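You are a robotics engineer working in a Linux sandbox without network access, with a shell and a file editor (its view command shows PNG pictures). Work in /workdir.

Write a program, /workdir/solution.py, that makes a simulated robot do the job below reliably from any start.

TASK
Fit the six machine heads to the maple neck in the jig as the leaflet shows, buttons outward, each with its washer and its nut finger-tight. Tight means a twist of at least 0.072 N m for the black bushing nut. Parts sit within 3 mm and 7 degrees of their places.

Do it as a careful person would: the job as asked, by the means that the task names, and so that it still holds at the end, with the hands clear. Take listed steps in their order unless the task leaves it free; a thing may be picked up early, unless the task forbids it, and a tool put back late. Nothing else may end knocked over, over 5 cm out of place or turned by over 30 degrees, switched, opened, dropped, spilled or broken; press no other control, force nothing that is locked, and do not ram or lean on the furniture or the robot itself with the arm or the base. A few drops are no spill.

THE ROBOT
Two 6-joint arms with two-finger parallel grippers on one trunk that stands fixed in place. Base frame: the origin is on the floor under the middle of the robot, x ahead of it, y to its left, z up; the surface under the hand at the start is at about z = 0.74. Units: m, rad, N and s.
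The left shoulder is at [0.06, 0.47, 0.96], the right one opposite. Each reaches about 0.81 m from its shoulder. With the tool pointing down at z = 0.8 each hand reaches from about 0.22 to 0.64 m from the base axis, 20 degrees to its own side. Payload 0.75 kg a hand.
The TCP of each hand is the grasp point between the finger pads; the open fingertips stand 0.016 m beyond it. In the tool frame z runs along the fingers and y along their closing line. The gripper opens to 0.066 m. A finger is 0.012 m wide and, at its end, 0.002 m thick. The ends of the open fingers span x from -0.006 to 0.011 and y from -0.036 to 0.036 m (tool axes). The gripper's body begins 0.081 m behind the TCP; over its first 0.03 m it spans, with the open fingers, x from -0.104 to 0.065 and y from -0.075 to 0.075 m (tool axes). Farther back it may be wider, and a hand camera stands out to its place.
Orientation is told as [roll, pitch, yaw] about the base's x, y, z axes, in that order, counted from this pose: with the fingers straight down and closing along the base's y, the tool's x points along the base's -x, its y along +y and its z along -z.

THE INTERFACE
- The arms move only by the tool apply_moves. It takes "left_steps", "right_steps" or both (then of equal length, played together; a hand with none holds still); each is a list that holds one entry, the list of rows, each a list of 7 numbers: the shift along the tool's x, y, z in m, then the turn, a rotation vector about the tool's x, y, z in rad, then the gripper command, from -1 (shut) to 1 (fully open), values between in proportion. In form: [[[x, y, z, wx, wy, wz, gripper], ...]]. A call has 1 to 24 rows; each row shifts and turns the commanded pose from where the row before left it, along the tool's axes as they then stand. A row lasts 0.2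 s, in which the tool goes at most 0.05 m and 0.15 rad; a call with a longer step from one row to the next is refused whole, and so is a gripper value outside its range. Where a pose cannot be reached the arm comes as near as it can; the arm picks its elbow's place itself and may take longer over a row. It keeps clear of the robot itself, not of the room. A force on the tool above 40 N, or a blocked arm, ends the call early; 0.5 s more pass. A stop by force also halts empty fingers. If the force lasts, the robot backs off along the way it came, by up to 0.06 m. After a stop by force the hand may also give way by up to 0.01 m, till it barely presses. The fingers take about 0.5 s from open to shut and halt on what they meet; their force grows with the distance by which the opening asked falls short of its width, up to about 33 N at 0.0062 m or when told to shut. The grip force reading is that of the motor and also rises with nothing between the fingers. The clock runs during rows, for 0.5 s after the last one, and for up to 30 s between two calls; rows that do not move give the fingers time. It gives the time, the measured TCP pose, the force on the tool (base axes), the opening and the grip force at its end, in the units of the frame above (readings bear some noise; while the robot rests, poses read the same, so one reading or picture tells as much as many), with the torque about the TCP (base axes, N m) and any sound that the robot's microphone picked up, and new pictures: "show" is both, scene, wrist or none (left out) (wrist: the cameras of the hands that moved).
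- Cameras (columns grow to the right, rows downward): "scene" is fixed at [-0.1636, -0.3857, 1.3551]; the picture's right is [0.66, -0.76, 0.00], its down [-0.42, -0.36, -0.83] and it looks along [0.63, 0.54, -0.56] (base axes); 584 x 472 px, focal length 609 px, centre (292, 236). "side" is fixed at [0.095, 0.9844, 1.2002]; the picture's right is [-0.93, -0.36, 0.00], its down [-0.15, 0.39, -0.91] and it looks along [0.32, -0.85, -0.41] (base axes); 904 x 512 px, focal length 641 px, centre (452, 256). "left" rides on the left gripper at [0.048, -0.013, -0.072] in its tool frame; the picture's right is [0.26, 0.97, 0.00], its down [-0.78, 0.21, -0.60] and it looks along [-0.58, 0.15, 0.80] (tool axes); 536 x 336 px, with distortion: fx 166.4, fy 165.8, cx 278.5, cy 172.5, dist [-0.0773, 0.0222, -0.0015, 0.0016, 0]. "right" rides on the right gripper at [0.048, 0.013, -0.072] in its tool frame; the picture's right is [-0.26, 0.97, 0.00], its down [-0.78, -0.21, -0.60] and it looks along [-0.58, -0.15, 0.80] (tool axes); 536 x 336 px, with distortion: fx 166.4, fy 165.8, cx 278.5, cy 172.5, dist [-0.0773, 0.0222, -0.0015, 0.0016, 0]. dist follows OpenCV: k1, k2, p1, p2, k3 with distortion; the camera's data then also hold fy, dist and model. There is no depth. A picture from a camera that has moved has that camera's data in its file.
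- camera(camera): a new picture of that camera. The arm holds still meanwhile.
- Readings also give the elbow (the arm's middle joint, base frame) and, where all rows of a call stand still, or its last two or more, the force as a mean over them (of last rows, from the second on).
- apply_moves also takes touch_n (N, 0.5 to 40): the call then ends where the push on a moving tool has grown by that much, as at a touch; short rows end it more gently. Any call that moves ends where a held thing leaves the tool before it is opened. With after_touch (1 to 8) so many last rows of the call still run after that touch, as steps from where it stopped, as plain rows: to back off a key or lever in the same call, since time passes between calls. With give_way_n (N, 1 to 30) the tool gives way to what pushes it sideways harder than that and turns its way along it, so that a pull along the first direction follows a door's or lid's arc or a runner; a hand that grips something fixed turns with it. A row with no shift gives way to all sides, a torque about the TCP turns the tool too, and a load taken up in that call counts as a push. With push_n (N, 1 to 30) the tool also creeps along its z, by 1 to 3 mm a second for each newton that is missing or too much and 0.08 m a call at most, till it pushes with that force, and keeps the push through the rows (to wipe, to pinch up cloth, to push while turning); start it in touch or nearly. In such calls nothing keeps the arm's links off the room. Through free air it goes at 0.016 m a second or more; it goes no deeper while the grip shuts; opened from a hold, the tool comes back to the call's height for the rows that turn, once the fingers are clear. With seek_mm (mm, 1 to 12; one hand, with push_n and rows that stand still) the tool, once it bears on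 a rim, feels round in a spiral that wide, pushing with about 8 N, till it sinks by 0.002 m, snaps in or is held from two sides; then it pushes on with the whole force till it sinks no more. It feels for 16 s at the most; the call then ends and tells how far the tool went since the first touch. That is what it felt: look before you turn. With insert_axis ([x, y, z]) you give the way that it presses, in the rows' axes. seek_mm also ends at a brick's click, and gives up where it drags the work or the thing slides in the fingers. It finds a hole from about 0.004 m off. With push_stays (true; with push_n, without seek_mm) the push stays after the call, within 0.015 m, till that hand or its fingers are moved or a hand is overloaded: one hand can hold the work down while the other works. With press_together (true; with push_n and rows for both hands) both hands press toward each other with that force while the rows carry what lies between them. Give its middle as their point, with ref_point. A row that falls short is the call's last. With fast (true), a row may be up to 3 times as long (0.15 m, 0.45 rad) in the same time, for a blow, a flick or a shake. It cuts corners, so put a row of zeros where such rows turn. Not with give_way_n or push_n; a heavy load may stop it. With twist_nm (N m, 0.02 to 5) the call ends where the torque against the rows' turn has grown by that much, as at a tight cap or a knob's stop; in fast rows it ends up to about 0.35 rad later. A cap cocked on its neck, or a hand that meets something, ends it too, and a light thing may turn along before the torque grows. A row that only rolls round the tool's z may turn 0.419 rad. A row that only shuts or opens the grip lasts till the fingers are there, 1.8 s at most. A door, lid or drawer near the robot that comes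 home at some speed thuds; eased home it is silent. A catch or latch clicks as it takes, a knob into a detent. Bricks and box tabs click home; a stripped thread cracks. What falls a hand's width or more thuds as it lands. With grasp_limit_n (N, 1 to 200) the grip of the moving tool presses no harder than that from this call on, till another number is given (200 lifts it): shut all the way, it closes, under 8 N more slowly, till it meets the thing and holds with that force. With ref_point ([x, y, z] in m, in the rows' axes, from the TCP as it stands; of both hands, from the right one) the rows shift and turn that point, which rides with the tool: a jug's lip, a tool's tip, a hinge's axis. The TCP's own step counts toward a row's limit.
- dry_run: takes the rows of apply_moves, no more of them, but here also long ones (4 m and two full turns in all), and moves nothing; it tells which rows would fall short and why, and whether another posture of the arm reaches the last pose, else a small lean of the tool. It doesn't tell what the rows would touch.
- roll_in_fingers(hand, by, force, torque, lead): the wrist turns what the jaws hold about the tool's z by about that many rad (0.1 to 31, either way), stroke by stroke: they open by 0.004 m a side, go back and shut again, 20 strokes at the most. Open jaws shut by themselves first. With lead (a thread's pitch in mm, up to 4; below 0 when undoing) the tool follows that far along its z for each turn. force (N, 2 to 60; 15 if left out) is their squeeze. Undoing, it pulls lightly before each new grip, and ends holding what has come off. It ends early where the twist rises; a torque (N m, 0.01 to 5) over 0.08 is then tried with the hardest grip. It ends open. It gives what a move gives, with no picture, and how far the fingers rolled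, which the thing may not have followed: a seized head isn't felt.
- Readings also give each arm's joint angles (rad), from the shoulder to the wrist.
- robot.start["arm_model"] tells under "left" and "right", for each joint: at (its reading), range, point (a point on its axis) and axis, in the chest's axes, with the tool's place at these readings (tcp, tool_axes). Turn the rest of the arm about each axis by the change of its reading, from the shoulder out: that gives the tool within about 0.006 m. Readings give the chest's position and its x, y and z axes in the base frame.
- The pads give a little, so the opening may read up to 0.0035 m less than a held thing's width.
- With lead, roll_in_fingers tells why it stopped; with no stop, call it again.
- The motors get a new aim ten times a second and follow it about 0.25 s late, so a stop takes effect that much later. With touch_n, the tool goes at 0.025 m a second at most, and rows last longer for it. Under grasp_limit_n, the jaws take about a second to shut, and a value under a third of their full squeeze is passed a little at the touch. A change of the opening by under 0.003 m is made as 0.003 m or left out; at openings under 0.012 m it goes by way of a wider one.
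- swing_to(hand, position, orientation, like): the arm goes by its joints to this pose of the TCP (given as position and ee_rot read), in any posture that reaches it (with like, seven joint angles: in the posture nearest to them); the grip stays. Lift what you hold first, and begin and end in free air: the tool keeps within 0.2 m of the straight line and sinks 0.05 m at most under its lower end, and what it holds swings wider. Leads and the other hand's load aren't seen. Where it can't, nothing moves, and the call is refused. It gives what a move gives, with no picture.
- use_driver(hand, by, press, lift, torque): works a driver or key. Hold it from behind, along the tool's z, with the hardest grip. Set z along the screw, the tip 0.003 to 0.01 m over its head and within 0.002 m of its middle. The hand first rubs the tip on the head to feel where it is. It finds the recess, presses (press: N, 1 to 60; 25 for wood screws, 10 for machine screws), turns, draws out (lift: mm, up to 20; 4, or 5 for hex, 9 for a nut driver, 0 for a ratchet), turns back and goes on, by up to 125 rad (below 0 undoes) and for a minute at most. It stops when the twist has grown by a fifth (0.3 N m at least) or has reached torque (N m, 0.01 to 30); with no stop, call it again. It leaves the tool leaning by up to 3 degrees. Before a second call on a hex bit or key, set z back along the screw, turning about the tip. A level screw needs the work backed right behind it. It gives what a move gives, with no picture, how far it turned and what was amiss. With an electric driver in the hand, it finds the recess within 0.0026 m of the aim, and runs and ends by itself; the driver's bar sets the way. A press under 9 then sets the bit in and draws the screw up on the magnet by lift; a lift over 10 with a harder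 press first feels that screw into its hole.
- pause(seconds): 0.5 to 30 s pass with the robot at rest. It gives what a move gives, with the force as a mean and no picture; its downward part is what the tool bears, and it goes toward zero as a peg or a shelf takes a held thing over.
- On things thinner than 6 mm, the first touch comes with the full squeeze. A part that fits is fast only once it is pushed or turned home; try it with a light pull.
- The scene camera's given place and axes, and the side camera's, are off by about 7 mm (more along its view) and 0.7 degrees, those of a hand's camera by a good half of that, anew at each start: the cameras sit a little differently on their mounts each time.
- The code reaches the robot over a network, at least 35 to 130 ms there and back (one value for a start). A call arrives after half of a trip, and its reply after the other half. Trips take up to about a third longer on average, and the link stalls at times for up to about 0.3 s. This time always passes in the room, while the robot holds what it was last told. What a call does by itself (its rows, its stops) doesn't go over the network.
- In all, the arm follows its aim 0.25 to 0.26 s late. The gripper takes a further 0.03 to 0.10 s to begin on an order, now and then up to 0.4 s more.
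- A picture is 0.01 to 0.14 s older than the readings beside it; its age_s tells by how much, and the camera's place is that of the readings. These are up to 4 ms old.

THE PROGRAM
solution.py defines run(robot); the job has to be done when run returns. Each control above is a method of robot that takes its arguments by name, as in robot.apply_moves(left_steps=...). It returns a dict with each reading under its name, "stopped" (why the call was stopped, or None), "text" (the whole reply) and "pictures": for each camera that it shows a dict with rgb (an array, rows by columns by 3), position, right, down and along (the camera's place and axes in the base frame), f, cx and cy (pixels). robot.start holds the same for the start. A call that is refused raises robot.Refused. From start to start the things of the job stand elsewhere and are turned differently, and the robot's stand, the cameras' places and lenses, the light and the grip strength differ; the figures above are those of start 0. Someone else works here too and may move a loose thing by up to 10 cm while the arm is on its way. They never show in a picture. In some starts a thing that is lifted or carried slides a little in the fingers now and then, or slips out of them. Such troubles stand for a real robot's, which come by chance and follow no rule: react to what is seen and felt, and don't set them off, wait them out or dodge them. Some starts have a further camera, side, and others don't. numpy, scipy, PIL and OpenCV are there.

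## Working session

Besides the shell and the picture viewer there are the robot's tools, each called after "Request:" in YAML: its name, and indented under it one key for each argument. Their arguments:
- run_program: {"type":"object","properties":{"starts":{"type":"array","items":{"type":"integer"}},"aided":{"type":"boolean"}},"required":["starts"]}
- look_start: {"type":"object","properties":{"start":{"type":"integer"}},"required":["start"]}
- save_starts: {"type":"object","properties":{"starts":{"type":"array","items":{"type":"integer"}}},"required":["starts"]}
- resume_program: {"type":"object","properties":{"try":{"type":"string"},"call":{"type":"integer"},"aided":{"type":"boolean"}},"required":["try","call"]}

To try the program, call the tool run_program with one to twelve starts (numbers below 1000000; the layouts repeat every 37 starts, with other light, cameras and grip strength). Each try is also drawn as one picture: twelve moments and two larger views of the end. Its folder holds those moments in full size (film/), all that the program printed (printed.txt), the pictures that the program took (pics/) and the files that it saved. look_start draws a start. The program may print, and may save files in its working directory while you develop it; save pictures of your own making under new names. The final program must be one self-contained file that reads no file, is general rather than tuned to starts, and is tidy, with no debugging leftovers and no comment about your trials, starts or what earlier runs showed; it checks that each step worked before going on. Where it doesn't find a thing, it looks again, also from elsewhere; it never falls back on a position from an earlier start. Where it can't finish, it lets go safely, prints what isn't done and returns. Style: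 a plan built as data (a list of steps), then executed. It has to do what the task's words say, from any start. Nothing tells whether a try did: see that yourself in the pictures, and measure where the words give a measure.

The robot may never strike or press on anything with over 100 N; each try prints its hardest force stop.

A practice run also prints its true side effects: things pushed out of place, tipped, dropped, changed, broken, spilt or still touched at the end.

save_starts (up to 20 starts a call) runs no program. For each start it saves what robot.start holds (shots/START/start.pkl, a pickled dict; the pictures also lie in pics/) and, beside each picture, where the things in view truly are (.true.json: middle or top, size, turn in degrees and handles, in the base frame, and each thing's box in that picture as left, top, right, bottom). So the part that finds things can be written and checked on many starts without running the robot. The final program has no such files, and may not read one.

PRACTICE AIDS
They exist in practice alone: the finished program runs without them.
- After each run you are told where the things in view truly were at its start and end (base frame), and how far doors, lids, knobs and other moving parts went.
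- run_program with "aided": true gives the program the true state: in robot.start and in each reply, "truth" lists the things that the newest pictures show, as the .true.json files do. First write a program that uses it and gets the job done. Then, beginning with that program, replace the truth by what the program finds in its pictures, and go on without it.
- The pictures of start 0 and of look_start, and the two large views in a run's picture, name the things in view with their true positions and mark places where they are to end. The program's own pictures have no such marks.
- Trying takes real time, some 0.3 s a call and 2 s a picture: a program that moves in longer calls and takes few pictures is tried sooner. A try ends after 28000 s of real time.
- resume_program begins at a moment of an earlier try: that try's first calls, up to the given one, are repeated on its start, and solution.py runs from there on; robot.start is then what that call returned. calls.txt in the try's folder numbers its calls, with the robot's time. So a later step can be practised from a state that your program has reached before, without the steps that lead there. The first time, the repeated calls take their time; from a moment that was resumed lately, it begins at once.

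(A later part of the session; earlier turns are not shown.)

```bash
cd /workdir; ls; wc -l src/*.py; cat build.sh smoke.sh; cat exp.py; cat fake.py
```

```text
__pycache__
build.sh
devtools.py
dumpall.py
exp.py
fake.py
geo.py
lib.py
lib0.py
mont.py
names.py
old
ov.py
pics
pv.py
runs
shots
smoke.sh
solution.py
src
src_bak1
src_bak2
src_bak3
start0
t1.py
t10.py
t11.py
t12.py
t13.py
t14.py
t15.py
t16.py
t17.py
t18.py
t19.py
t2.py
t20.py
t21.py
t22.py
t23.py
t24.py
t25.py
t26.py
t27.py
t28.py
t29.py
t3.py
t30.py
t31.py
t32.py
t33.py
t34.py
t35.py
t36.py
t37.py
t4.py
t5.py
t6.py
t7.py
t8.py
t9.py
t9b.py
v
   110 src/a_base.py
   264 src/b_arm.py
   236 src/c_view.py
   251 src/d_parts.py
    87 src/d_partsneck.py
   113 src/e_cell.py
   203 src/f_plan.py
   405 src/g_job.py
   148 src/h_neck.py
   154 src/i_posts.py
    50 src/j_run.py
  2021 total
#!/bin/bash
# build.sh [exp file]: lib.py for offline use; solution.py = lib + devtools + experiment
cd /workdir; cat src/*.py devtools.py > lib.py
if [ -n "$1" ]; then cat lib.py $1 > solution.py; else cat src/*.py > solution.py; fi
python3 -m py_compile solution.py
#!/bin/bash
# plays the logged replies of a run's beginning into solution.py
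mkdir -p /tmp/smoke; cd /tmp/smoke; python3 - <<PY
import runpy,pickle
def read_log(path):
    out=[]
    with open(path+'/log.pkl','rb') as f:
        while len(out)<${2:-70}:
            try: out.append(pickle.load(f))
            except EOFError: break
    return out
class R:
    class Refused(Exception):pass
    def __init__(s):s.L=read_log('/workdir/runs/${1:-010_start0}');s.start=s.L[0][2];s.n=0
    def apply_moves(s,**kw):
        s.k=getattr(s,'k',0)+1
        if s.k>400:raise SystemExit('enough')
        if not kw.get('show'):return dict(s.L[s.n][2],stopped=None)
        side='left' if 'left_steps' in kw else 'right'
        while True:
            s.n+=1
            if s.n>=len(s.L):raise SystemExit('end of log')
            if side in (s.L[s.n][2].get('pictures') or {}):return s.L[s.n][2]
runpy.run_path('/workdir/solution.py')['run'](R())
PY
_run=run
def run(robot):
    global PLAN,attempt
    PLAN=[s for s in PLAN if not s.what.startswith('tighten') or s.what[-1] in '2']
    at=attempt
    def attempt(job,what,*a):
        n=ROBOT[0].n
        if not what.startswith('seat') or len(job.fitted)<int(what[-1]):log('==',what,round(ROBOT[0].last['t']))
        ok=at(job,what,*a)
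        if ROBOT[0].n>n:save_state(job,f'state{ROBOT[0].n}',quiet=True)
        return ok
    try:_run(record(robot))
    except Exception:traceback.print_exc(file=sys.stdout)
    log('cpu',round(time.process_time()))
    print(' '*2000+'.')
"""control-flow smoke test with an ideal robot and ideal perception"""
import lib
from lib import *
from scipy.spatial.transform import Rotation
S=pickle.load(open('shots/0/start.pkl','rb'))
class Fake:
    class Refused(Exception):pass
    def __init__(s):
        s.start=S;s.arms={k:Arm(FakeRobot(S),k) for k in('left','right')};s.cmd={k:a.forward(a.q+a.lead) for k,a in s.arms.items()};s.last=dict(S);s.t=0;s.n=0;s.pics=0;s.want=.013
    def apply_moves(s,show=None,grasp_limit_n=None,**kw):
        r=dict(s.last);r['stopped']=None;r['pictures']={};s.n+=1
        for k,a in s.arms.items():
            rows=kw.get(k+'_steps')
            if rows:
                assert 1<=len(rows[0])<=24;before=s.cmd[k][2,3]
                for row in rows[0]:
                    assert np.linalg.norm(row[:3])<=.05 and np.linalg.norm(row[3:6])<=.15 and -1<=row[6]<=1,row
                    s.cmd[k]=s.cmd[k]@twist(np.array(row[:6]))
                f=sys._getframe(4)
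                if f.f_code.co_name=='start_nut' and 'low' in f.f_locals: s.cmd[k]=shifted(s.cmd[k],[0,0,min(0,before-s.cmd[k][2,3])])
                s.t+=.2*len(rows[0])+.6
                aim=a.backward(s.cmd[k]);aim=a.q+wrap(aim-a.q);J=s.job.arms[k=='right'];d,f=J.dead_band(a.q);a.q=np.clip(a.q,aim-d-f,aim-d+f);T=a.forward(a.q)
                r[k+'_position']=T[:3,3].tolist();r[k+'_ee_rot']=Rotation.from_matrix(T[:3,:3]@FINGERS_DOWN).as_euler('xyz').tolist()
                q=np.zeros(7);q[JOINTS]=a.q;r[k+'_joint angles']=q.tolist();w=(row[6]+1)/2*.066
                r[k+'_gripper_width']=w if w>0 else s.width()
                if show:r['pictures'][k]=S['pictures'][k];s.pics+=1
        s.last=r;return r
    def width(s):
        f=sys._getframe()
        while f:
            n=f.f_code.co_name
            if n=='take':s.want=f.f_locals['grip'].width
            if n=='grasp_neck':s.want=.045
            if n=='tighten_nut':
                L=f.f_locals;return .0132+.001*(L['nut'].place[2]<.0403 and 'end' in L and L['here']>L['start'])
            f=f.f_back
        return s.want
def fake_job(jig,neck,parts):
    R=Fake();lib.ROBOT[0]=R;j=R.job=Job(R)
    for a in j.arms:a.base=frame([-jig[0],-jig[1],-.74])
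    st={'neck':neck}
    lib.fit_part=lambda views,part,*a,**k:Part(part.kind,part.pose,1.0,part.floor)
    lib.seek=lambda view,part,*a,**k:(1.,part.pose)
    lib.fit_neck=lambda v,pose,s:Part(NECK,pose,1.)
    lib.spot_neck=lambda *a:(1.,neck if j.neck is None else frame(j.neck.place*[1,1,0],rot_z(j.neck.yaw)))
    lib.find_parts=lambda *a:list(j.loose or parts)
    return R,j
if __name__=='__main__':
    d=pickle.load(open('runs/010_start0/surveyed.pkl','rb'));K={k.name:k for k in(HEAD,WASHER,NUT)}
    parts=[Part(K[k],p) for k,p in d['loose']]
    W=[p for p in parts if p.kind is WASHER];W[0].pose=frame([-.165,-.05,.008]);W[0].floor=.008;W[1].pose=frame([-.156,.05,.005],rot_y(.6))
    R,j=fake_job((.463,-.045),frame([.128,-.014,0]),parts)
    for s in PLAN[2:]:
        print('==',s.what,R.n,round(R.t),R.pics,round(time.process_time()))
        if s.what=='fit washer 6':
            j.fetch(NUT,frame(POSTS[0]+NUT_SEAT*UP));j.recover()
        if not carry_out(j,s):print('FAILED');
    j.stand_clear();print('== end',R.n,round(R.t),R.pics)
```

```bash
cd /workdir; cat src/a_base.py src/b_arm.py
```

```text
"""Fit six machine heads, the neck, six washers and six nuts in the jig.

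Lengths are in metres and angles in radians. Places are given in the jig's frame: its origin lies on the
bench under the middle of the white plate, x points away from the robot, y toward the heel rest, z up.
"""
import functools
import itertools
from collections import Counter, namedtuple
from dataclasses import dataclass

import cv2
import numpy as np
from scipy.ndimage import gaussian_filter1d, map_coordinates

MM = 1e-3
DEG = np.pi / 180
UP = np.array([0.0, 0.0, 1.0])
BENCH_Z = 0.74


class Setback(Exception):
    """A step did not work out; it may be tried again."""


# ---------------------------------------------------------------------------------------------- geometry

def rot(vector):
    return cv2.Rodrigues(np.asarray(vector, float))[0]


def rotvec(matrix):
    skew = np.array([matrix[2, 1] - matrix[1, 2], matrix[0, 2] - matrix[2, 0], matrix[1, 0] - matrix[0, 1]]) / 2
    sine, cosine = np.linalg.norm(skew), (np.trace(matrix) - 1) / 2
    if cosine < -0.99:
        return cv2.Rodrigues(np.ascontiguousarray(matrix))[0].ravel()
    return skew if sine < 1e-12 else skew * np.arctan2(sine, cosine) / sine


def rot_y(angle):
    c, s = np.cos(angle), np.sin(angle)
    return np.array([[c, 0, s], [0, 1.0, 0], [-s, 0, c]])


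def rot_z(angle):
    c, s = np.cos(angle), np.sin(angle)
    return np.array([[c, -s, 0], [s, c, 0], [0, 0, 1.0]])


def frame(place=(0, 0, 0), axes=None):
    pose = np.eye(4)
    pose[:3, 3] = place
    if axes is not None:
        pose[:3, :3] = axes
    return pose


def inverse(pose):
    return frame(-pose[:3, :3].T @ pose[:3, 3], pose[:3, :3].T)


def apply(pose, points):
    return np.asarray(points, float) @ pose[:3, :3].T + pose[:3, 3]


def twist(six):
    return frame(six[:3], rot(six[3:6]))


def untwist(pose):
    return np.r_[pose[:3, 3], rotvec(pose[:3, :3])]


def shifted(pose, by):
    return frame(pose[:3, 3] + by, pose[:3, :3])


def between(a, b, share):
    turn = rotvec(a[:3, :3].T @ b[:3, :3])
    return frame(a[:3, 3] + share * (b[:3, 3] - a[:3, 3]), a[:3, :3] @ rot(share * turn))


def wrap(angle, period=2 * np.pi):
    return (angle + period / 2) % period - period / 2


def unit(vector):
    return vector / np.linalg.norm(vector, axis=-1, keepdims=True)


def heading_of(vector):
    return np.arctan2(vector[1], vector[0])


def along(heading):
    return np.array([np.cos(heading), np.sin(heading), 0.0])


def spiral(radius, turns=3):
    """Level offsets that wind outward to `radius`, eight to a turn."""
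    return np.array([radius * (0.1 + 0.9 * share) * along(2 * np.pi * turns * share) for share in np.linspace(0, 1, 8 * turns)])


FINGERS_DOWN = np.diag([-1.0, 1.0, -1.0])


def hand_axes(heading, tilt=0.0):
    """Tool axes with a level closing line and the fingers leaning by `tilt` toward `heading`."""
    return rot_z(heading) @ rot_y(-tilt) @ FINGERS_DOWN


# -------------------------------------------------------------------------------------------------- arms

JOINTS = [0, 1, 3, 4, 5, 6]
UPPER_ARM, FOREARM, WRIST_TO_TCP = np.array([0.05955, 0.0, 0.3]), 0.3, 0.1997
TCP_TO_TIPS = frame([3.3 * MM, 0, 15.7 * MM])
FULL_OPENING = 0.066
LOWEST = np.array([-3.0, -1.7, 0.33, -2.9, -1.75, -2.98])
HIGHEST = np.array([3.0, 1.195, 2.9, 2.9, 2.12, 2.98])
NOTICED = np.array([1.0, 2.0, 2.5, 2.0, 2.0, 2.0]) * 1e-3      # joint steps below this count as standing still
STIFFNESS = 170.0                                              # N m per rad of lead, for the first three joints


def wrist_reach(q):
    return abs(0.306 * np.sin(q[1] + 0.196) + FOREARM * np.sin(q[1] + q[2]))


class Arm:
    """One arm: its kinematics, its calibration and closed-loop moves of the point between its fingertips."""

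    def __init__(self, robot, side):
        self.robot, self.side = robot, side
        mirror = 1.0 if side == "left" else -1.0
        self.signs = np.array([-mirror, 1, 1, -mirror, 1, -mirror])
        self.shoulder = np.array(robot.start["arm_model"][side]["point"][1]) + robot.start["chest position"]
        view, right = unit(np.array([-0.5765, 0.1532 * mirror, 0.8026])), np.array([0.2568 * mirror, 0.9665, 0])
        right = unit(right - view * (right @ view))
        self.mount = frame([0.048, -0.013 * mirror, -0.072], np.array([right, np.cross(view, right), view]).T)
        self.errors = np.zeros(18)                  # joint zeros, camera mount, shoulder
        self.base = frame([0, 0, -BENCH_Z])         # from the robot's base frame to the jig's
        self.opening, self.load = FULL_OPENING, 0.0
        self.read(robot.start)
        self.lead = self.dead_band(self.q)[0]       # how far the motors' aim is ahead of the readings

    # Kinematics of the readings, in the robot's base frame.

    def forward(self, q, jacobian=False):
        q = q * self.signs
        waist = rot_z(q[0])
        elbow = self.shoulder + waist @ rot_y(q[1]) @ UPPER_ARM
        forearm = waist @ rot_y(q[1] + q[2])
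        wrist = elbow + forearm[:, 2] * FOREARM
        rolled = forearm @ rot_z(q[3])
        axes = rolled @ rot_y(q[4]) @ rot_z(q[5])
        tcp = wrist + axes[:, 2] * WRIST_TO_TCP
        if not jacobian:
            return frame(tcp, axes)
        pins = np.array([UP, waist[:, 1], waist[:, 1], forearm[:, 2], rolled[:, 1], axes[:, 2]]) * self.signs[:, None]
        levers = tcp - np.array([self.shoulder, self.shoulder, elbow, wrist, wrist, wrist])
        return np.vstack([np.cross(pins, levers).T, pins.T])

    def backward(self, tcp):
        wrist = tcp[:3, 3] - tcp[:3, 2] * WRIST_TO_TCP - self.shoulder
        upper, crook = np.linalg.norm(UPPER_ARM), np.arctan2(UPPER_ARM[0], UPPER_ARM[2])
        cosine = (wrist @ wrist - upper ** 2 - FOREARM ** 2) / (2 * upper * FOREARM)
        if abs(cosine) > 1:
            return None
        bend, waist = np.arccos(cosine), heading_of(wrist)
        lift = (np.arctan2(np.hypot(*wrist[:2]), wrist[2]) - crook
                - np.arctan2(FOREARM * np.sin(bend), upper + FOREARM * cosine))
        rest = (rot_z(waist) @ rot_y(lift + bend + crook)).T @ tcp[:3, :3]
        return self.signs * [waist, lift, bend + crook, np.arctan2(rest[1, 2], rest[0, 2]),
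                             np.arccos(np.clip(rest[2, 2], -1, 1)), np.arctan2(rest[2, 1], -rest[2, 0])]

    def read(self, reply):
        self.reply = reply
        roll, pitch, yaw = reply[self.side + "_ee_rot"]
        axes = rot_z(yaw) @ rot_y(pitch) @ rot([roll, 0, 0]) @ FINGERS_DOWN
        q = np.array(reply[self.side + "_joint angles"])[JOINTS]
        rough = self.forward(q)
        miss = np.r_[reply[self.side + "_position"] - rough[:3, 3], rotvec(axes @ rough[:3, :3].T)]
        weights = np.array([10, 10, 10, 1, 1, 1.0])
        system = np.vstack([self.forward(q, True) * weights[:, None], np.eye(6)])
        self.q = q + np.linalg.lstsq(system, np.r_[miss * weights, np.zeros(6)], rcond=None)[0]
        self.width = reply[self.side + "_gripper_width"]

    # Calibrated poses, in the jig's frame.

    def footing(self, errors):
        return frame(self.shoulder) @ twist(errors[12:]) @ frame(-self.shoulder)

    def camera_pose(self, q, errors, base):
        return base @ self.footing(errors) @ self.forward(q + errors[:6]) @ self.mount @ twist(errors[6:12])

    def pose_at(self, q):
        return self.base @ self.footing(self.errors) @ self.forward(q + self.errors[:6]) @ TCP_TO_TIPS

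    @property
    def pose(self):
        return self.pose_at(self.q)

    @property
    def root(self):
        return apply(self.base, self.shoulder)

    def solve(self, pose, slack=0.0):
        """The joint readings that put the fingertips at `pose`, or None where it is out of reach."""
        q = self.backward(inverse(self.base @ self.footing(self.errors)) @ pose @ inverse(TCP_TO_TIPS))
        if q is None:
            return None
        q = wrap(q - self.errors[:6])
        fits = (q >= LOWEST - slack).all() and (q <= HIGHEST + slack).all() and q[4] > 0.12 - slack
        return q if fits else None

    def joints_for(self, pose):
        q = self.solve(pose, slack=0.025)
        if q is None:
            raise Setback(f"the {self.side} hand does not reach {np.round(pose[:3, 3], 3)}")
        return q

    # Moves.

    def dead_band(self, q):
        """The middle and the half width of the range of leads in which friction holds each joint still."""
        reach, load = wrist_reach(q), self.load
        return (np.array([0, -44 * reach - 2.0 * load, -6 - 0.9 * load, 0, -4, 0]) * 1e-3,
                np.array([2.4, 2.5 + 25 * reach + 0.7 * load, 5.5, 2.6, 3.5, 2.4]) * 1e-3)

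    def efforts(self):
        """The torques of the first three motors beyond the arm's own weight, from the force reading."""
        slopes, lever = self.forward(self.q, True), -WRIST_TO_TCP * self.forward(self.q)[:3, 2]
        force = self.reply.get(self.side + "_mean force") if not self.reply.get("stopped") else None
        return (slopes[:3].T + np.cross(slopes[3:].T, lever))[:3] @ (force or self.reply[self.side + "_ft_force"])

    def rows(self, aims):
        grip = 2 * self.opening / FULL_OPENING - 1
        poses = [self.forward(q) for q in [self.q + self.lead, *aims]]
        return [[*map(float, untwist(inverse(a) @ b)), float(grip)] for a, b in zip(poses, poses[1:])]

    def took(self, reply, aim, free):
        """Take in a reply. In free air the joints' dead bands tell how far the aim can be from the readings."""
        before = self.q
        self.read(reply)
        self.lead = aim - self.q
        (droop, friction), moved = self.dead_band(self.q), self.q - before
        if reply["stopped"]:
            self.lead = droop - np.r_[self.efforts() / STIFFNESS, 0, 0, 0] + self.load * np.array([0, 2.0, 0.9, 0, 0, 0]) * 1e-3
        elif free:
            sliding = np.abs(moved) > 3 * NOTICED
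            self.lead += 0.4 * sliding * (droop + friction * np.sign(moved) - self.lead)
            self.lead = np.clip(self.lead, droop - friction - 0.008, droop + friction + 0.008)

    def play(self, aims, free=True, look=False, **options):
        """Send the motors through `aims`, one a row."""
        aims = list(aims)
        while aims:
            batch, aims = aims[:24], aims[24:]
            show = {"show": "wrist"} if look and not aims else {}
            reply = self.robot.apply_moves(**{self.side + "_steps": [self.rows(batch)]}, **show, **options)
            self.took(reply, batch[-1], free)
            if reply["stopped"]:
                break
        return self.reply["stopped"]

    def line(self, goals, stride, start=None):
        """Joint readings along straight lines through the fingertip poses `goals`."""
        path = [self.q if start is None else start]
        for goal in goals:
            first, start, last = path[-1], self.pose_at(path[-1]), self.joints_for(goal)
            step = untwist(inverse(start) @ goal)
            count = int(np.ceil(max(np.linalg.norm(step[:3]) / stride, np.linalg.norm(step[3:]) / 0.1, 1e-3)))
            for share in np.arange(1, count + 1) / count:
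                q = self.solve(between(start, goal, share), slack=0.025)
                path.append(first + share * (last - first) if q is None else q)
        return path[1:]

    def arc(self, end, height):
        """Joint readings on the joints' direct way to `end`, kept above `height`."""
        lever, path = np.abs(end - self.q), []
        count = int(np.ceil(max(lever @ [0.6, 0.5, 0.3, 0.15, 0.15, 0] / 0.045, lever[3:].sum() / 0.13, 1e-3)))
        for q in np.linspace(self.q, end, count + 1)[1:]:
            pose = self.pose_at(q)
            raised = self.solve(shifted(pose, max(0.0, height - pose[2, 3]) * UP))
            path.append(q if raised is None or np.abs(raised - q).max() > 0.8 else raised)
        return path

    def aims_along(self, path, anchor):
        """Aims that lead from the joint readings `anchor` through `path`, each pushed ahead by the friction to be met."""
        droop, friction = self.dead_band(anchor)
        aims, push = [], np.clip((self.q + self.lead - anchor - droop) / friction, -1, 1)
        for q in path:
            moving, (droop, friction) = np.abs(q - anchor) > NOTICED, self.dead_band(q)
            push, anchor = np.where(moving, np.sign(q - anchor), push), np.where(moving, q, anchor)
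            aims.append(q + droop + push * friction)
        return self.in_rows(aims)

    def in_rows(self, aims):
        """Keep aims within the joints' ranges and split steps that are too long for one row."""
        rows, last = [], self.q + self.lead
        for aim in aims:
            aim = np.clip(aim, LOWEST - 0.06, HIGHEST + 0.025)
            step = untwist(inverse(self.forward(last)) @ self.forward(aim))
            count = int(max(np.linalg.norm(step[:3]) / 0.045, np.linalg.norm(step[3:]) / 0.135)) + 1
            rows += list(np.linspace(last, aim, count + 1)[1:])
            last = aim
        return rows

    def follow(self, path, rest=0, anchor=None, **options):
        aims = self.aims_along(path, self.q if anchor is None else anchor)
        return self.play(aims + aims[-1:] * rest, **options)

    def move(self, *goals, stride=0.03, **options):
        return self.follow(self.line(goals, stride), **options)

    def hold(self, rows=1, **options):
        return self.play([self.q + self.lead] * rows, **options)

    def settle(self, goal, across=0.6 * MM, height=2.0 * MM, turn=1.0 * DEG, tries=10):
        """Close in on `goal` until the readings say that the fingertips are there."""
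        target = self.joints_for(goal)
        for _ in range(tries):
            pose = self.pose
            miss, askew = goal[:3, 3] - pose[:3, 3], rotvec(goal[:3, :3] @ pose[:3, :3].T)
            if np.hypot(*miss[:2]) < across and abs(miss[2]) < height and np.linalg.norm(askew) < turn:
                return True
            step = self.fewest_joints(target - self.q, across, height, turn)
            droop, friction = self.dead_band(self.q)
            aim = self.q + np.where(step != 0, step + droop + friction * np.sign(step),
                                    np.clip(self.lead, droop - 0.5 * friction, droop + 0.5 * friction))
            stuck = self.q
            self.play(self.in_rows([aim]))
            refused = (step != 0) & ((self.q - stuck) * np.sign(step) < 0.3 * np.abs(step))
            self.lead -= refused * np.sign(step) * 0.3 * friction
        return False

    def fewest_joints(self, miss, across, height, turn):
        """The joint step that best makes up for the joint error `miss`, counting each joint that moves as a risk."""
        weights = 1 / np.array([across, across, height, turn, turn, turn])
        effect = self.forward(self.q, True) * weights[:, None]
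        wanted, scatter = effect @ miss, np.sum((effect * NOTICED) ** 2, axis=0)
        options = []
        for used in itertools.product((False, True), repeat=6):
            used, step = np.array(used), np.zeros(6)
            if used.any():
                part = effect[:, used]
                step[used] = np.linalg.solve(part.T @ part + 200 * np.eye(used.sum()), part.T @ wanted)
                options.append((np.sum((wanted - effect @ step) ** 2) + 0.3 * scatter[used].sum(), step))
        return min(options, key=lambda option: option[0])[1]

    def stir(self, goal, point, offsets):
        """Bear toward `goal` and slide `point` through level `offsets`, with the two joints of the stiff shoulder held still."""
        target = self.joints_for(goal)
        slopes = self.forward(target, True)
        slopes[:3] += np.cross(slopes[3:].T, point - apply(goal, -TCP_TO_TIPS[:3, 3])).T
        effect = (slopes / np.array([MM, MM, MM, 0.1, 0.1, 0.02])[:, None])[:, 2:]
        wanted = np.c_[offsets @ self.base[:3, :3] / MM, np.zeros((len(offsets), 3))]
        steps = np.linalg.solve(effect.T @ effect + 20 * np.eye(4), effect.T @ wanted.T).T
        self.follow([target + np.r_[0, 0, step] for step in steps], free=False, anchor=target)

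    def grip(self, opening, force=None, **options):
        self.opening = opening
        if force:
            options["grasp_limit_n"] = force
        self.hold(free=False, **options)
        return self.width

    def look(self):
        """A picture from the hand's camera, taken at rest."""
        self.hold(2, free=False, look=True)
        return self.seen()

    def seen(self):
        return View(self.reply["pictures"][self.side], self)
```

```bash
cd /workdir; cat src/e_cell.py src/f_plan.py
```

```text
# ---------------------------------------------------------------------------------------------- the cell

TRAVEL_HEIGHT, HOVER = 0.115, 0.03


class Cell:
    """Both arms, calibrated against the jig, and their ways across the bench."""

    def __init__(self, robot):
        self.robot = robot
        self.arms = [Arm(robot, "left"), Arm(robot, "right")]
        self.sightings, self.mounts, self.parked = [], {}, set()
        self.views = []

    def other(self, arm):
        return self.arms[1 - self.arms.index(arm)]

    def nearer(self, place):
        return min(self.arms, key=lambda arm: np.linalg.norm(place - arm.root))

    def park(self, arm):
        if arm not in self.parked:
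            self.travel(arm, frame(arm.root * [1, 1, 0] + [0.3, -0.1 * np.sign(arm.shoulder[1]), 0.26], hand_axes(0.0)), yields=False)
            self.parked.add(arm)

    def rise(self, arm, height):
        """Straight up, drawing in toward the shoulder where the arm's reach asks for it."""
        pose = arm.pose
        if pose[2, 3] < height - 5 * MM:
            first = shifted(pose, min(HOVER, height - pose[2, 3]) * UP)
            arm.move(self.within_reach(arm, first, 0.02), self.within_reach(arm, shifted(pose, (height - pose[2, 3]) * UP)), stride=0.02)

    @staticmethod
    def within_reach(arm, pose, slack=-0.02):
        inward = unit((arm.root - pose[:3, 3]) * [1, 1, 0])
        for way in np.arange(0, 0.1, MM):
            if arm.solve(shifted(pose, way * inward), slack) is not None:
                return shifted(pose, way * inward)
        return pose

    def travel(self, arm, goal, height=TRAVEL_HEIGHT, yields=True, **options):
        """Up, across by the joints and down to `goal`; the other arm makes room first."""
        if yields:
            self.park(self.other(arm))
        self.parked.discard(arm)
        self.rise(arm, height)
        above = self.within_reach(arm, shifted(goal, max(0.0, height - goal[2, 3]) * UP))
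        path = arm.arc(arm.joints_for(above), height - 5 * MM)
        if goal[2, 3] < height:
            path += path[-1:] + arm.line([goal], 0.02, start=path[-1])
        if arm.follow(path, **options):
            raise Setback(f"the {arm.side} arm was stopped on its way: {arm.reply['stopped']}")

    def vantage(self, arm, target, distance, swing=0.0, tilt=0.0, aside=0.0):
        """A reachable pose from which the camera has `target` clear of the fingers."""
        sight = unit(np.array([-0.2, aside, 1.0]))
        heading = heading_of(target - arm.root)
        options = itertools.product(np.arange(tilt, 49 * DEG, 3 * DEG), (1.0, 0.75, 0.5, 0.25, 0.0), np.arange(0, 0.2, 0.015))
        for lean, share, back in sorted(options, key=lambda o: o[0] + abs(swing) * (1 - o[1]) + 8 * o[2]):
            axes = hand_axes(heading + swing * share, lean)
            camera = target - axes @ sight * (distance + back)
            pose = frame(camera - axes @ (arm.mount[:3, 3] - TCP_TO_TIPS[:3, 3]), axes)
            pose[2, 3] = max(pose[2, 3], 0.075)
            if arm.solve(pose) is not None:
                return pose
        raise Setback(f"the {arm.side} camera cannot look at {np.round(target, 3)}")

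    def snap(self, arm, pose, **options):
        self.travel(arm, pose, rest=3, look=True, **options)
        return arm.seen()

    def find_jig(self):
        """Look over the bench until the plate is seen, and move the frame's origin under it."""
        for (x, tilt), (arm, y) in itertools.product([(0.36, 8), (0.44, 22), (0.3, 0)], zip(self.arms[::-1], (-0.12, 0.12))):
            view = self.snap(arm, frame([x, y, 0.25], hand_axes(0.0, tilt * DEG)))
            score, plate = spot_plate(view, np.arange(0.25, 0.8, 2 * MM), np.arange(-0.4, 0.4, 2 * MM))
            if score > 0.75 and fit_plate(view, inverse(plate) @ view.pose):
                for each in self.arms:
                    each.base = inverse(plate) @ each.base
                return
        raise Setback("the jig's plate is not in sight")

    def sight_plate(self, view, doubt):
        """Add the view to the calibration if it shows the plate within `doubt` of where it is expected."""
        score, plate = spot_plate(view, np.arange(-0.06 - doubt, 0.06 + doubt, 2 * MM), np.arange(-0.084 - doubt, 0.084 + doubt, 2 * MM))
        fit = fit_plate(view, inverse(plate) @ view.pose) if score > 0.6 else None
        if fit:
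            self.sightings.append((view, *fit))
        return bool(fit)

    def calibrate(self):
        looks = [(0.26, 0, 10, 0.0, 66), (0.22, 70, 5, 0.0, 40), (0.27, 35, 35, -0.2, 20), (0.20, 0, 0, 0.15, 66),
                 (0.24, -35, 35, 0.2, 30), (0.22, -75, 5, 0.0, 50), (0.30, -50, 20, -0.2, 14), (0.20, 10, 42, 0.0, 66)]
        self.sightings, self.views = [], []
        for arm in self.arms[::-1]:
            views = []
            for distance, swing, tilt, aside, opening in looks:
                arm.opening = opening * MM
                views.append(self.snap(arm, self.vantage(arm, PLATE_TOP * UP, distance, swing * DEG, tilt * DEG, aside), height=0.075))
            if sum(self.sight_plate(view, 0.03) for view in views) < 5:
                raise Setback(f"the {arm.side} camera does not make out the plate")
            self.mounts[arm] = fit_fingers(views)
            self.views += views
        calibrate(self.arms, self.sightings, self.mounts)
        for view in self.views:
            view.locate()

    def look_at(self, place, distance=0.21, swing=0.0, arm=None):
        arm = arm or self.nearer(place)
        arm.opening = FULL_OPENING
        return self.snap(arm, self.vantage(arm, np.asarray(place, float), distance, swing), height=0.1)



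# ------------------------------------------------------------------------------------------ choosing grips

def slab(x0, x1, y0, y1, top):
    return np.array([[x, y, top] for x in (x0, x1) for y in (y0, y1)])


BOARD_TOP, POCKET_FLOOR, REST_TOP, REST_FRONT, REST_BACK = 8 * MM, 12 * MM, 24 * MM, 0.515, 0.56
NUT_SEAT, THREAD_START, ROUND_POST, POST_TOP = 40 * MM, 46.2 * MM, 53.5 * MM, 59 * MM
FIXTURES = [slab(-0.043, 0.043, 0.07, 0.572, BOARD_TOP),       # the jig's board,
            slab(-0.051, 0.051, -0.077, 0.077, PLATE_TOP),     # its pocket plate
            slab(-0.041, 0.041, REST_FRONT, REST_BACK, REST_TOP),          # and its heel rest
            slab(-0.17, -0.16, -0.108, 0.186, RAIL_TOP),        # the rail along the bench's front
            slab(-0.25, 0.3, 0.695, 0.84, 0.04)]               # the parts of another job


class Ground:
    """How high things stand on the bench, widened by a narrow, a fair and a wide margin."""
    STEP, CORNER, SHAPE = 1.5 * MM, np.array([-0.5, -0.45]), (580, 880)
    MARGINS, PRICES = (1.5 * MM, 4.5 * MM, 9 * MM), (np.inf, 2.5, 0.6)

    def __init__(self, blocks):
        heights = np.zeros(self.SHAPE, np.float32)
        for block in sorted(blocks, key=lambda block: block[:, 2].max()):
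            cv2.fillConvexPoly(heights, cv2.convexHull(self.cells(block)[:, ::-1].copy()), float(block[:, 2].max()))
        sizes = [2 * round(margin / self.STEP) + 1 for margin in self.MARGINS]
        self.levels = [heights] + [cv2.dilate(heights, cv2.getStructuringElement(cv2.MORPH_ELLIPSE, (size, size))) for size in sizes]

    def cells(self, points):
        return np.clip(np.round((points[:, :2] - self.CORNER) / self.STEP), 0, np.array(self.SHAPE) - 1).astype(np.int32)

    def top(self, points, widened=0):
        return self.levels[widened][tuple(self.cells(np.atleast_2d(points)).T)]

    def bears(self, place):
        """Tells whether a part may lie flat at `place`."""
        return self.top(place + prism(ring(3, 6), 0)).min() - MM < place[2] < self.top(place, 1)[0] + MM

    def props(self, place):
        """Tells whether there is a step at `place` that a part may lean on."""
        around = self.top(place + prism(ring(11), 0))
        return (np.abs(around - place[2]) < MM).any() and self.top(place, 3)[0] > place[2] + 3 * MM

    def crowding(self, points, floor=0.0):
        """The price of having the hand's `points` near things that stand out above `floor`."""
        cells = tuple(self.cells(points).T)
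        for level, margin, price in zip(self.levels[1:], self.MARGINS, self.PRICES):
            if (level[cells] > np.maximum(floor + MM, points[:, 2] - min(0.6 * margin, 2.5 * MM))).any():
                return price
        return 0.0


@functools.cache
def hand_points(*openings):
    """Points on the fingers, the gripper's face and the camera, in the frame of the fingertips."""
    points = [[x, y, -0.093] for x in np.linspace(-0.107, 0.063, 18) for y in np.linspace(-0.076, 0.076, 16)]
    points += [[0.055, y, -0.084] for y in np.linspace(-0.035, 0.035, 8)]
    for opening, side, back in itertools.product(openings, (-1, 1), np.array([0, 3, 7, 12, 18, 25, 33, 42, 52, 64, 78]) * MM):
        a, b, c, d = finger_corners(opening, side, back)[4:]
        count = 3 + int(back / 0.012)
        points += [*np.linspace(a, b, count), *np.linspace(c, d, count), *np.linspace(a, c, count)[1:-1], *np.linspace(b, d, count)[1:-1]]
    return np.array(points)


Grip = namedtuple("Grip", "opening width force lowest")
GRIPS = {HEAD.name: Grip(24 * MM, 7.8 * MM, 200, 15.5 * MM), WASHER.name: Grip(27 * MM, 16.2 * MM, 12, 0.0), NUT.name: Grip(25 * MM, 13.3 * MM, 20, 0.0)}
HEADINGS, TILTS = np.arange(0, 360, 7.5) * DEG, np.arange(0, 49, 6) * DEG
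TIP_HALF = 4.93 * MM


def grip_pose(kind, place, heading, tilt):
    """The fingertips' pose for taking a part that stands at `place`. Flat parts are taken with the tips' low corners."""
    back = TIP_HALF * {HEAD.name: 0.0, NUT.name: min(1.0, tilt / (40 * DEG)), WASHER.name: min(0.75, tilt / (24 * DEG))}[kind.name]
    lift = GRIPS[kind.name].lowest + TIP_HALF * np.sin(tilt)
    return frame(place + lift * UP + back * np.cos(tilt) * along(heading), hand_axes(heading, tilt))


def strain(arm, pose):
    """How badly the arm is placed for fine work at `pose`."""
    q = arm.solve(pose)
    if q is None or arm.solve(shifted(pose, HOVER * UP)) is None:
        return np.inf
    return 5 * max(0.0, 0.7 - q[2]) + 8 * max(0.0, q[1] - 1.08) + 3 * max(0.0, 0.5 - q[4]) + 0.1 * abs(q[5]) + 0.1 * abs(q[3]) + 4 * max(0.0, abs(q[5]) - 2.7)


def grip_costs(arm, kind, place, ground):
    """The cost of each tilt (rows) and heading (columns) of the hand at a part that stands at `place`."""
    grip, costs = GRIPS[kind.name], np.full((len(TILTS), len(HEADINGS)), np.inf)
    if np.hypot(*(place - arm.root)[:2]) < 0.79:
        points = hand_points(grip.opening, grip.width)
        for (i, tilt), (j, heading) in itertools.product(enumerate(TILTS), enumerate(HEADINGS)):
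            pose = grip_pose(kind, place, heading, tilt)
            cost = strain(arm, pose)
            if cost < np.inf:
                costs[i, j] = cost + ground.crowding(apply(pose, points), place[2]) + 2.0 * tilt ** 2 + 0.5 * tilt
    return costs


def foothold(part):
    """The place at which the part is taken: a leaning washer is taken on its low side, clear of its prop."""
    aside = 6 * MM * along(heading_of(part.pose[:, 2])) * (part.leans and part.kind is WASHER)
    return np.r_[(part.place + aside)[:2], part.floor]


def taking_costs(arm, part, ground):
    """Like `grip_costs`; at a flat part both fingertips have to find something to stand on."""
    place, costs = foothold(part), grip_costs(arm, part.kind, foothold(part), ground)
    if part.kind is not HEAD:
        sideways = np.array([along(heading + np.pi / 2) for heading in HEADINGS]) * GRIPS[part.kind.name].opening / 2
        costs[:, np.minimum(ground.top(place + sideways, 1), ground.top(place - sideways, 1)) < part.floor - MM] += 6.0
        costs += (part.leans or part.floor > 0) * 3.0 * TILTS[:, None] + part.leans * 8.0 * np.abs(np.sin(HEADINGS - heading_of(part.pose[:, 2])))
    return costs


Carry = namedtuple("Carry", "cost arm part tilt heading turn target")
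Carry.__doc__ = "Take `part` with `arm` at this `tilt` and `heading`, `turn` the hand about the vertical and put the part at the place `target`."


def best_carry(arm, part, taking, target, leaving):
    """Join the costs of `taking` the part and of `leaving` it at the pose `target`; only a head has to keep to its yaw."""
    if part.kind is NUT:
        taking = np.where(np.abs(wrap(HEADINGS - part.yaw, NUT.period)) <= HEADINGS[1] / 2 + 1e-9, taking, np.inf)
    if part.kind is HEAD:
        turn = heading_of(target[:, 0]) - part.yaw
        leaving = np.roll(leaving, -int(round(turn / HEADINGS[1])), axis=1)
        costs = taking + np.maximum(leaving, (np.roll(leaving, 1, axis=1) + np.roll(leaving, -1, axis=1)) / 2)
    else:
        costs = taking + leaving.min(1, keepdims=True)
    i, j = np.unravel_index(costs.argmin(), costs.shape)
    if part.kind is not HEAD:
        turn = HEADINGS[leaving[i].argmin()] - HEADINGS[j]
    return Carry(costs[i, j], arm, part, TILTS[i], HEADINGS[j], turn, target[:3, 3])


def stroke_costs(costs, steps):
    """From the `costs` of single poses, those of clockwise strokes over so many `steps`, by the heading at which they start."""
    return np.max([np.roll(costs, step, axis=1) for step in range(steps + 1)], axis=0)


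def cheapest(options):
    return min(options, key=lambda option: option[0])


def neck_hold(spot, pitch, roll):
    """The fingertips' pose on the neck, in its frame: leaning by `pitch` toward the headstock and by `roll` across."""
    height = max(9 * MM, 1.5 * MM + 32 * MM * np.sin(roll) + TIP_HALF * np.sin(pitch))
    return frame([(19 * MM - height) * np.tan(roll), spot, height], rot_y(-roll) @ hand_axes(-np.pi / 2, pitch))


def best_hold(arm, ground, spots, pitches, course):
    """The hold that suits all of the neck's `course`: (pose, where along the neck it is propped, whether it rises)."""
    def cost(spot, pitch, roll):
        hold, total = neck_hold(spot, pitch, roll), 0.5 * pitch + 6 * roll ** 2 + roll
        for pose, prop, rises in course:
            tips = pose @ hold
            q = arm.solve(tips)
            if q is None:
                return np.inf
            torque = 15 * wrist_reach(q) + borne(spot, prop) * np.hypot(*(tips[:3, 3] - arm.root)[:2])
            total += (min(strain(arm, tips), 6) + min(ground.crowding(apply(tips, hand_points(0.05))), 30)) / len(course)
            total += 2 * max(0.0, torque - (10.6 if rises else 11.6)) ** 2
        return total

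    options = itertools.product(spots, pitches * DEG, np.arange(0, 25, 3) * DEG)
    price, choice = min((cost(*option), option) for option in options)
    if price == np.inf:
        raise Setback("the neck is out of reach")
    log('hold', round(price, 2), choice[0], round(choice[1] / DEG), round(choice[2] / DEG))
    return neck_hold(*choice)


def borne(spot, prop):
    """The part of the neck's weight that a hand at `spot` bears while the neck is propped at `prop`."""
    return NECK_WEIGHT * (NECK_BALANCE - prop) / (spot - prop)


NECK_SHIFT, HEEL_LANE, OVER_POSTS = 0.12, 0.095, 0.076


def heel_course(neck):
    """The neck's way while its heel is drawn along the jig and laid on the rest; the headstock trails on the bench."""
    length = 0.6
    tip = apply(neck, [0, NECK_TIP, 0]) * [1, 1, 0]
    heel, end = apply(neck, [0, NECK_TIP + length, 0]) * [1, 1, 0], NECK_SHIFT + NECK_TIP + length - 0.012
    beside = max(heel[1], end - 0.035)
    course = [(neck, NECK_TIP, False)]
    for goal in np.array([[min(heel[0], HEEL_LANE + 0.02), heel[1], 0.008], [HEEL_LANE, beside, 0.010], [HEEL_LANE, beside, 0.048],
                          [-0.018, end, 0.048], [-0.018, end, 0.027]]):
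        for point in np.linspace(heel, goal, 12):
            tip = (point - length * unit(point - tip)) * [1, 1, 0]
        course.append((lying(tip, goal, NECK_TIP), NECK_TIP, goal[2] > 0.04))
        heel = goal
    return course


def headstock_course(neck):
    """The neck's way from beside the plate to over the posts, while its heel slides on the rest."""
    x, y, z = neck[:3, 3]
    prop = apply(neck, [0, (REST_BACK - y) / neck[1, 1], 0]) * [1, 1, 0] + REST_TOP * UP
    out = max(x, 0.094)
    return [(neck, REST_FRONT - y, False), (lying([out, y, z + 2 * MM], prop + 2 * MM * UP), REST_FRONT - y, False),
            (lying([out, y, OVER_POSTS], prop), REST_BACK - y, True), (lying([0, y, OVER_POSTS], prop), REST_BACK - y, True),
            (lying([0, 0, OVER_POSTS], [0, REST_BACK, REST_TOP]), REST_BACK, False)]
```

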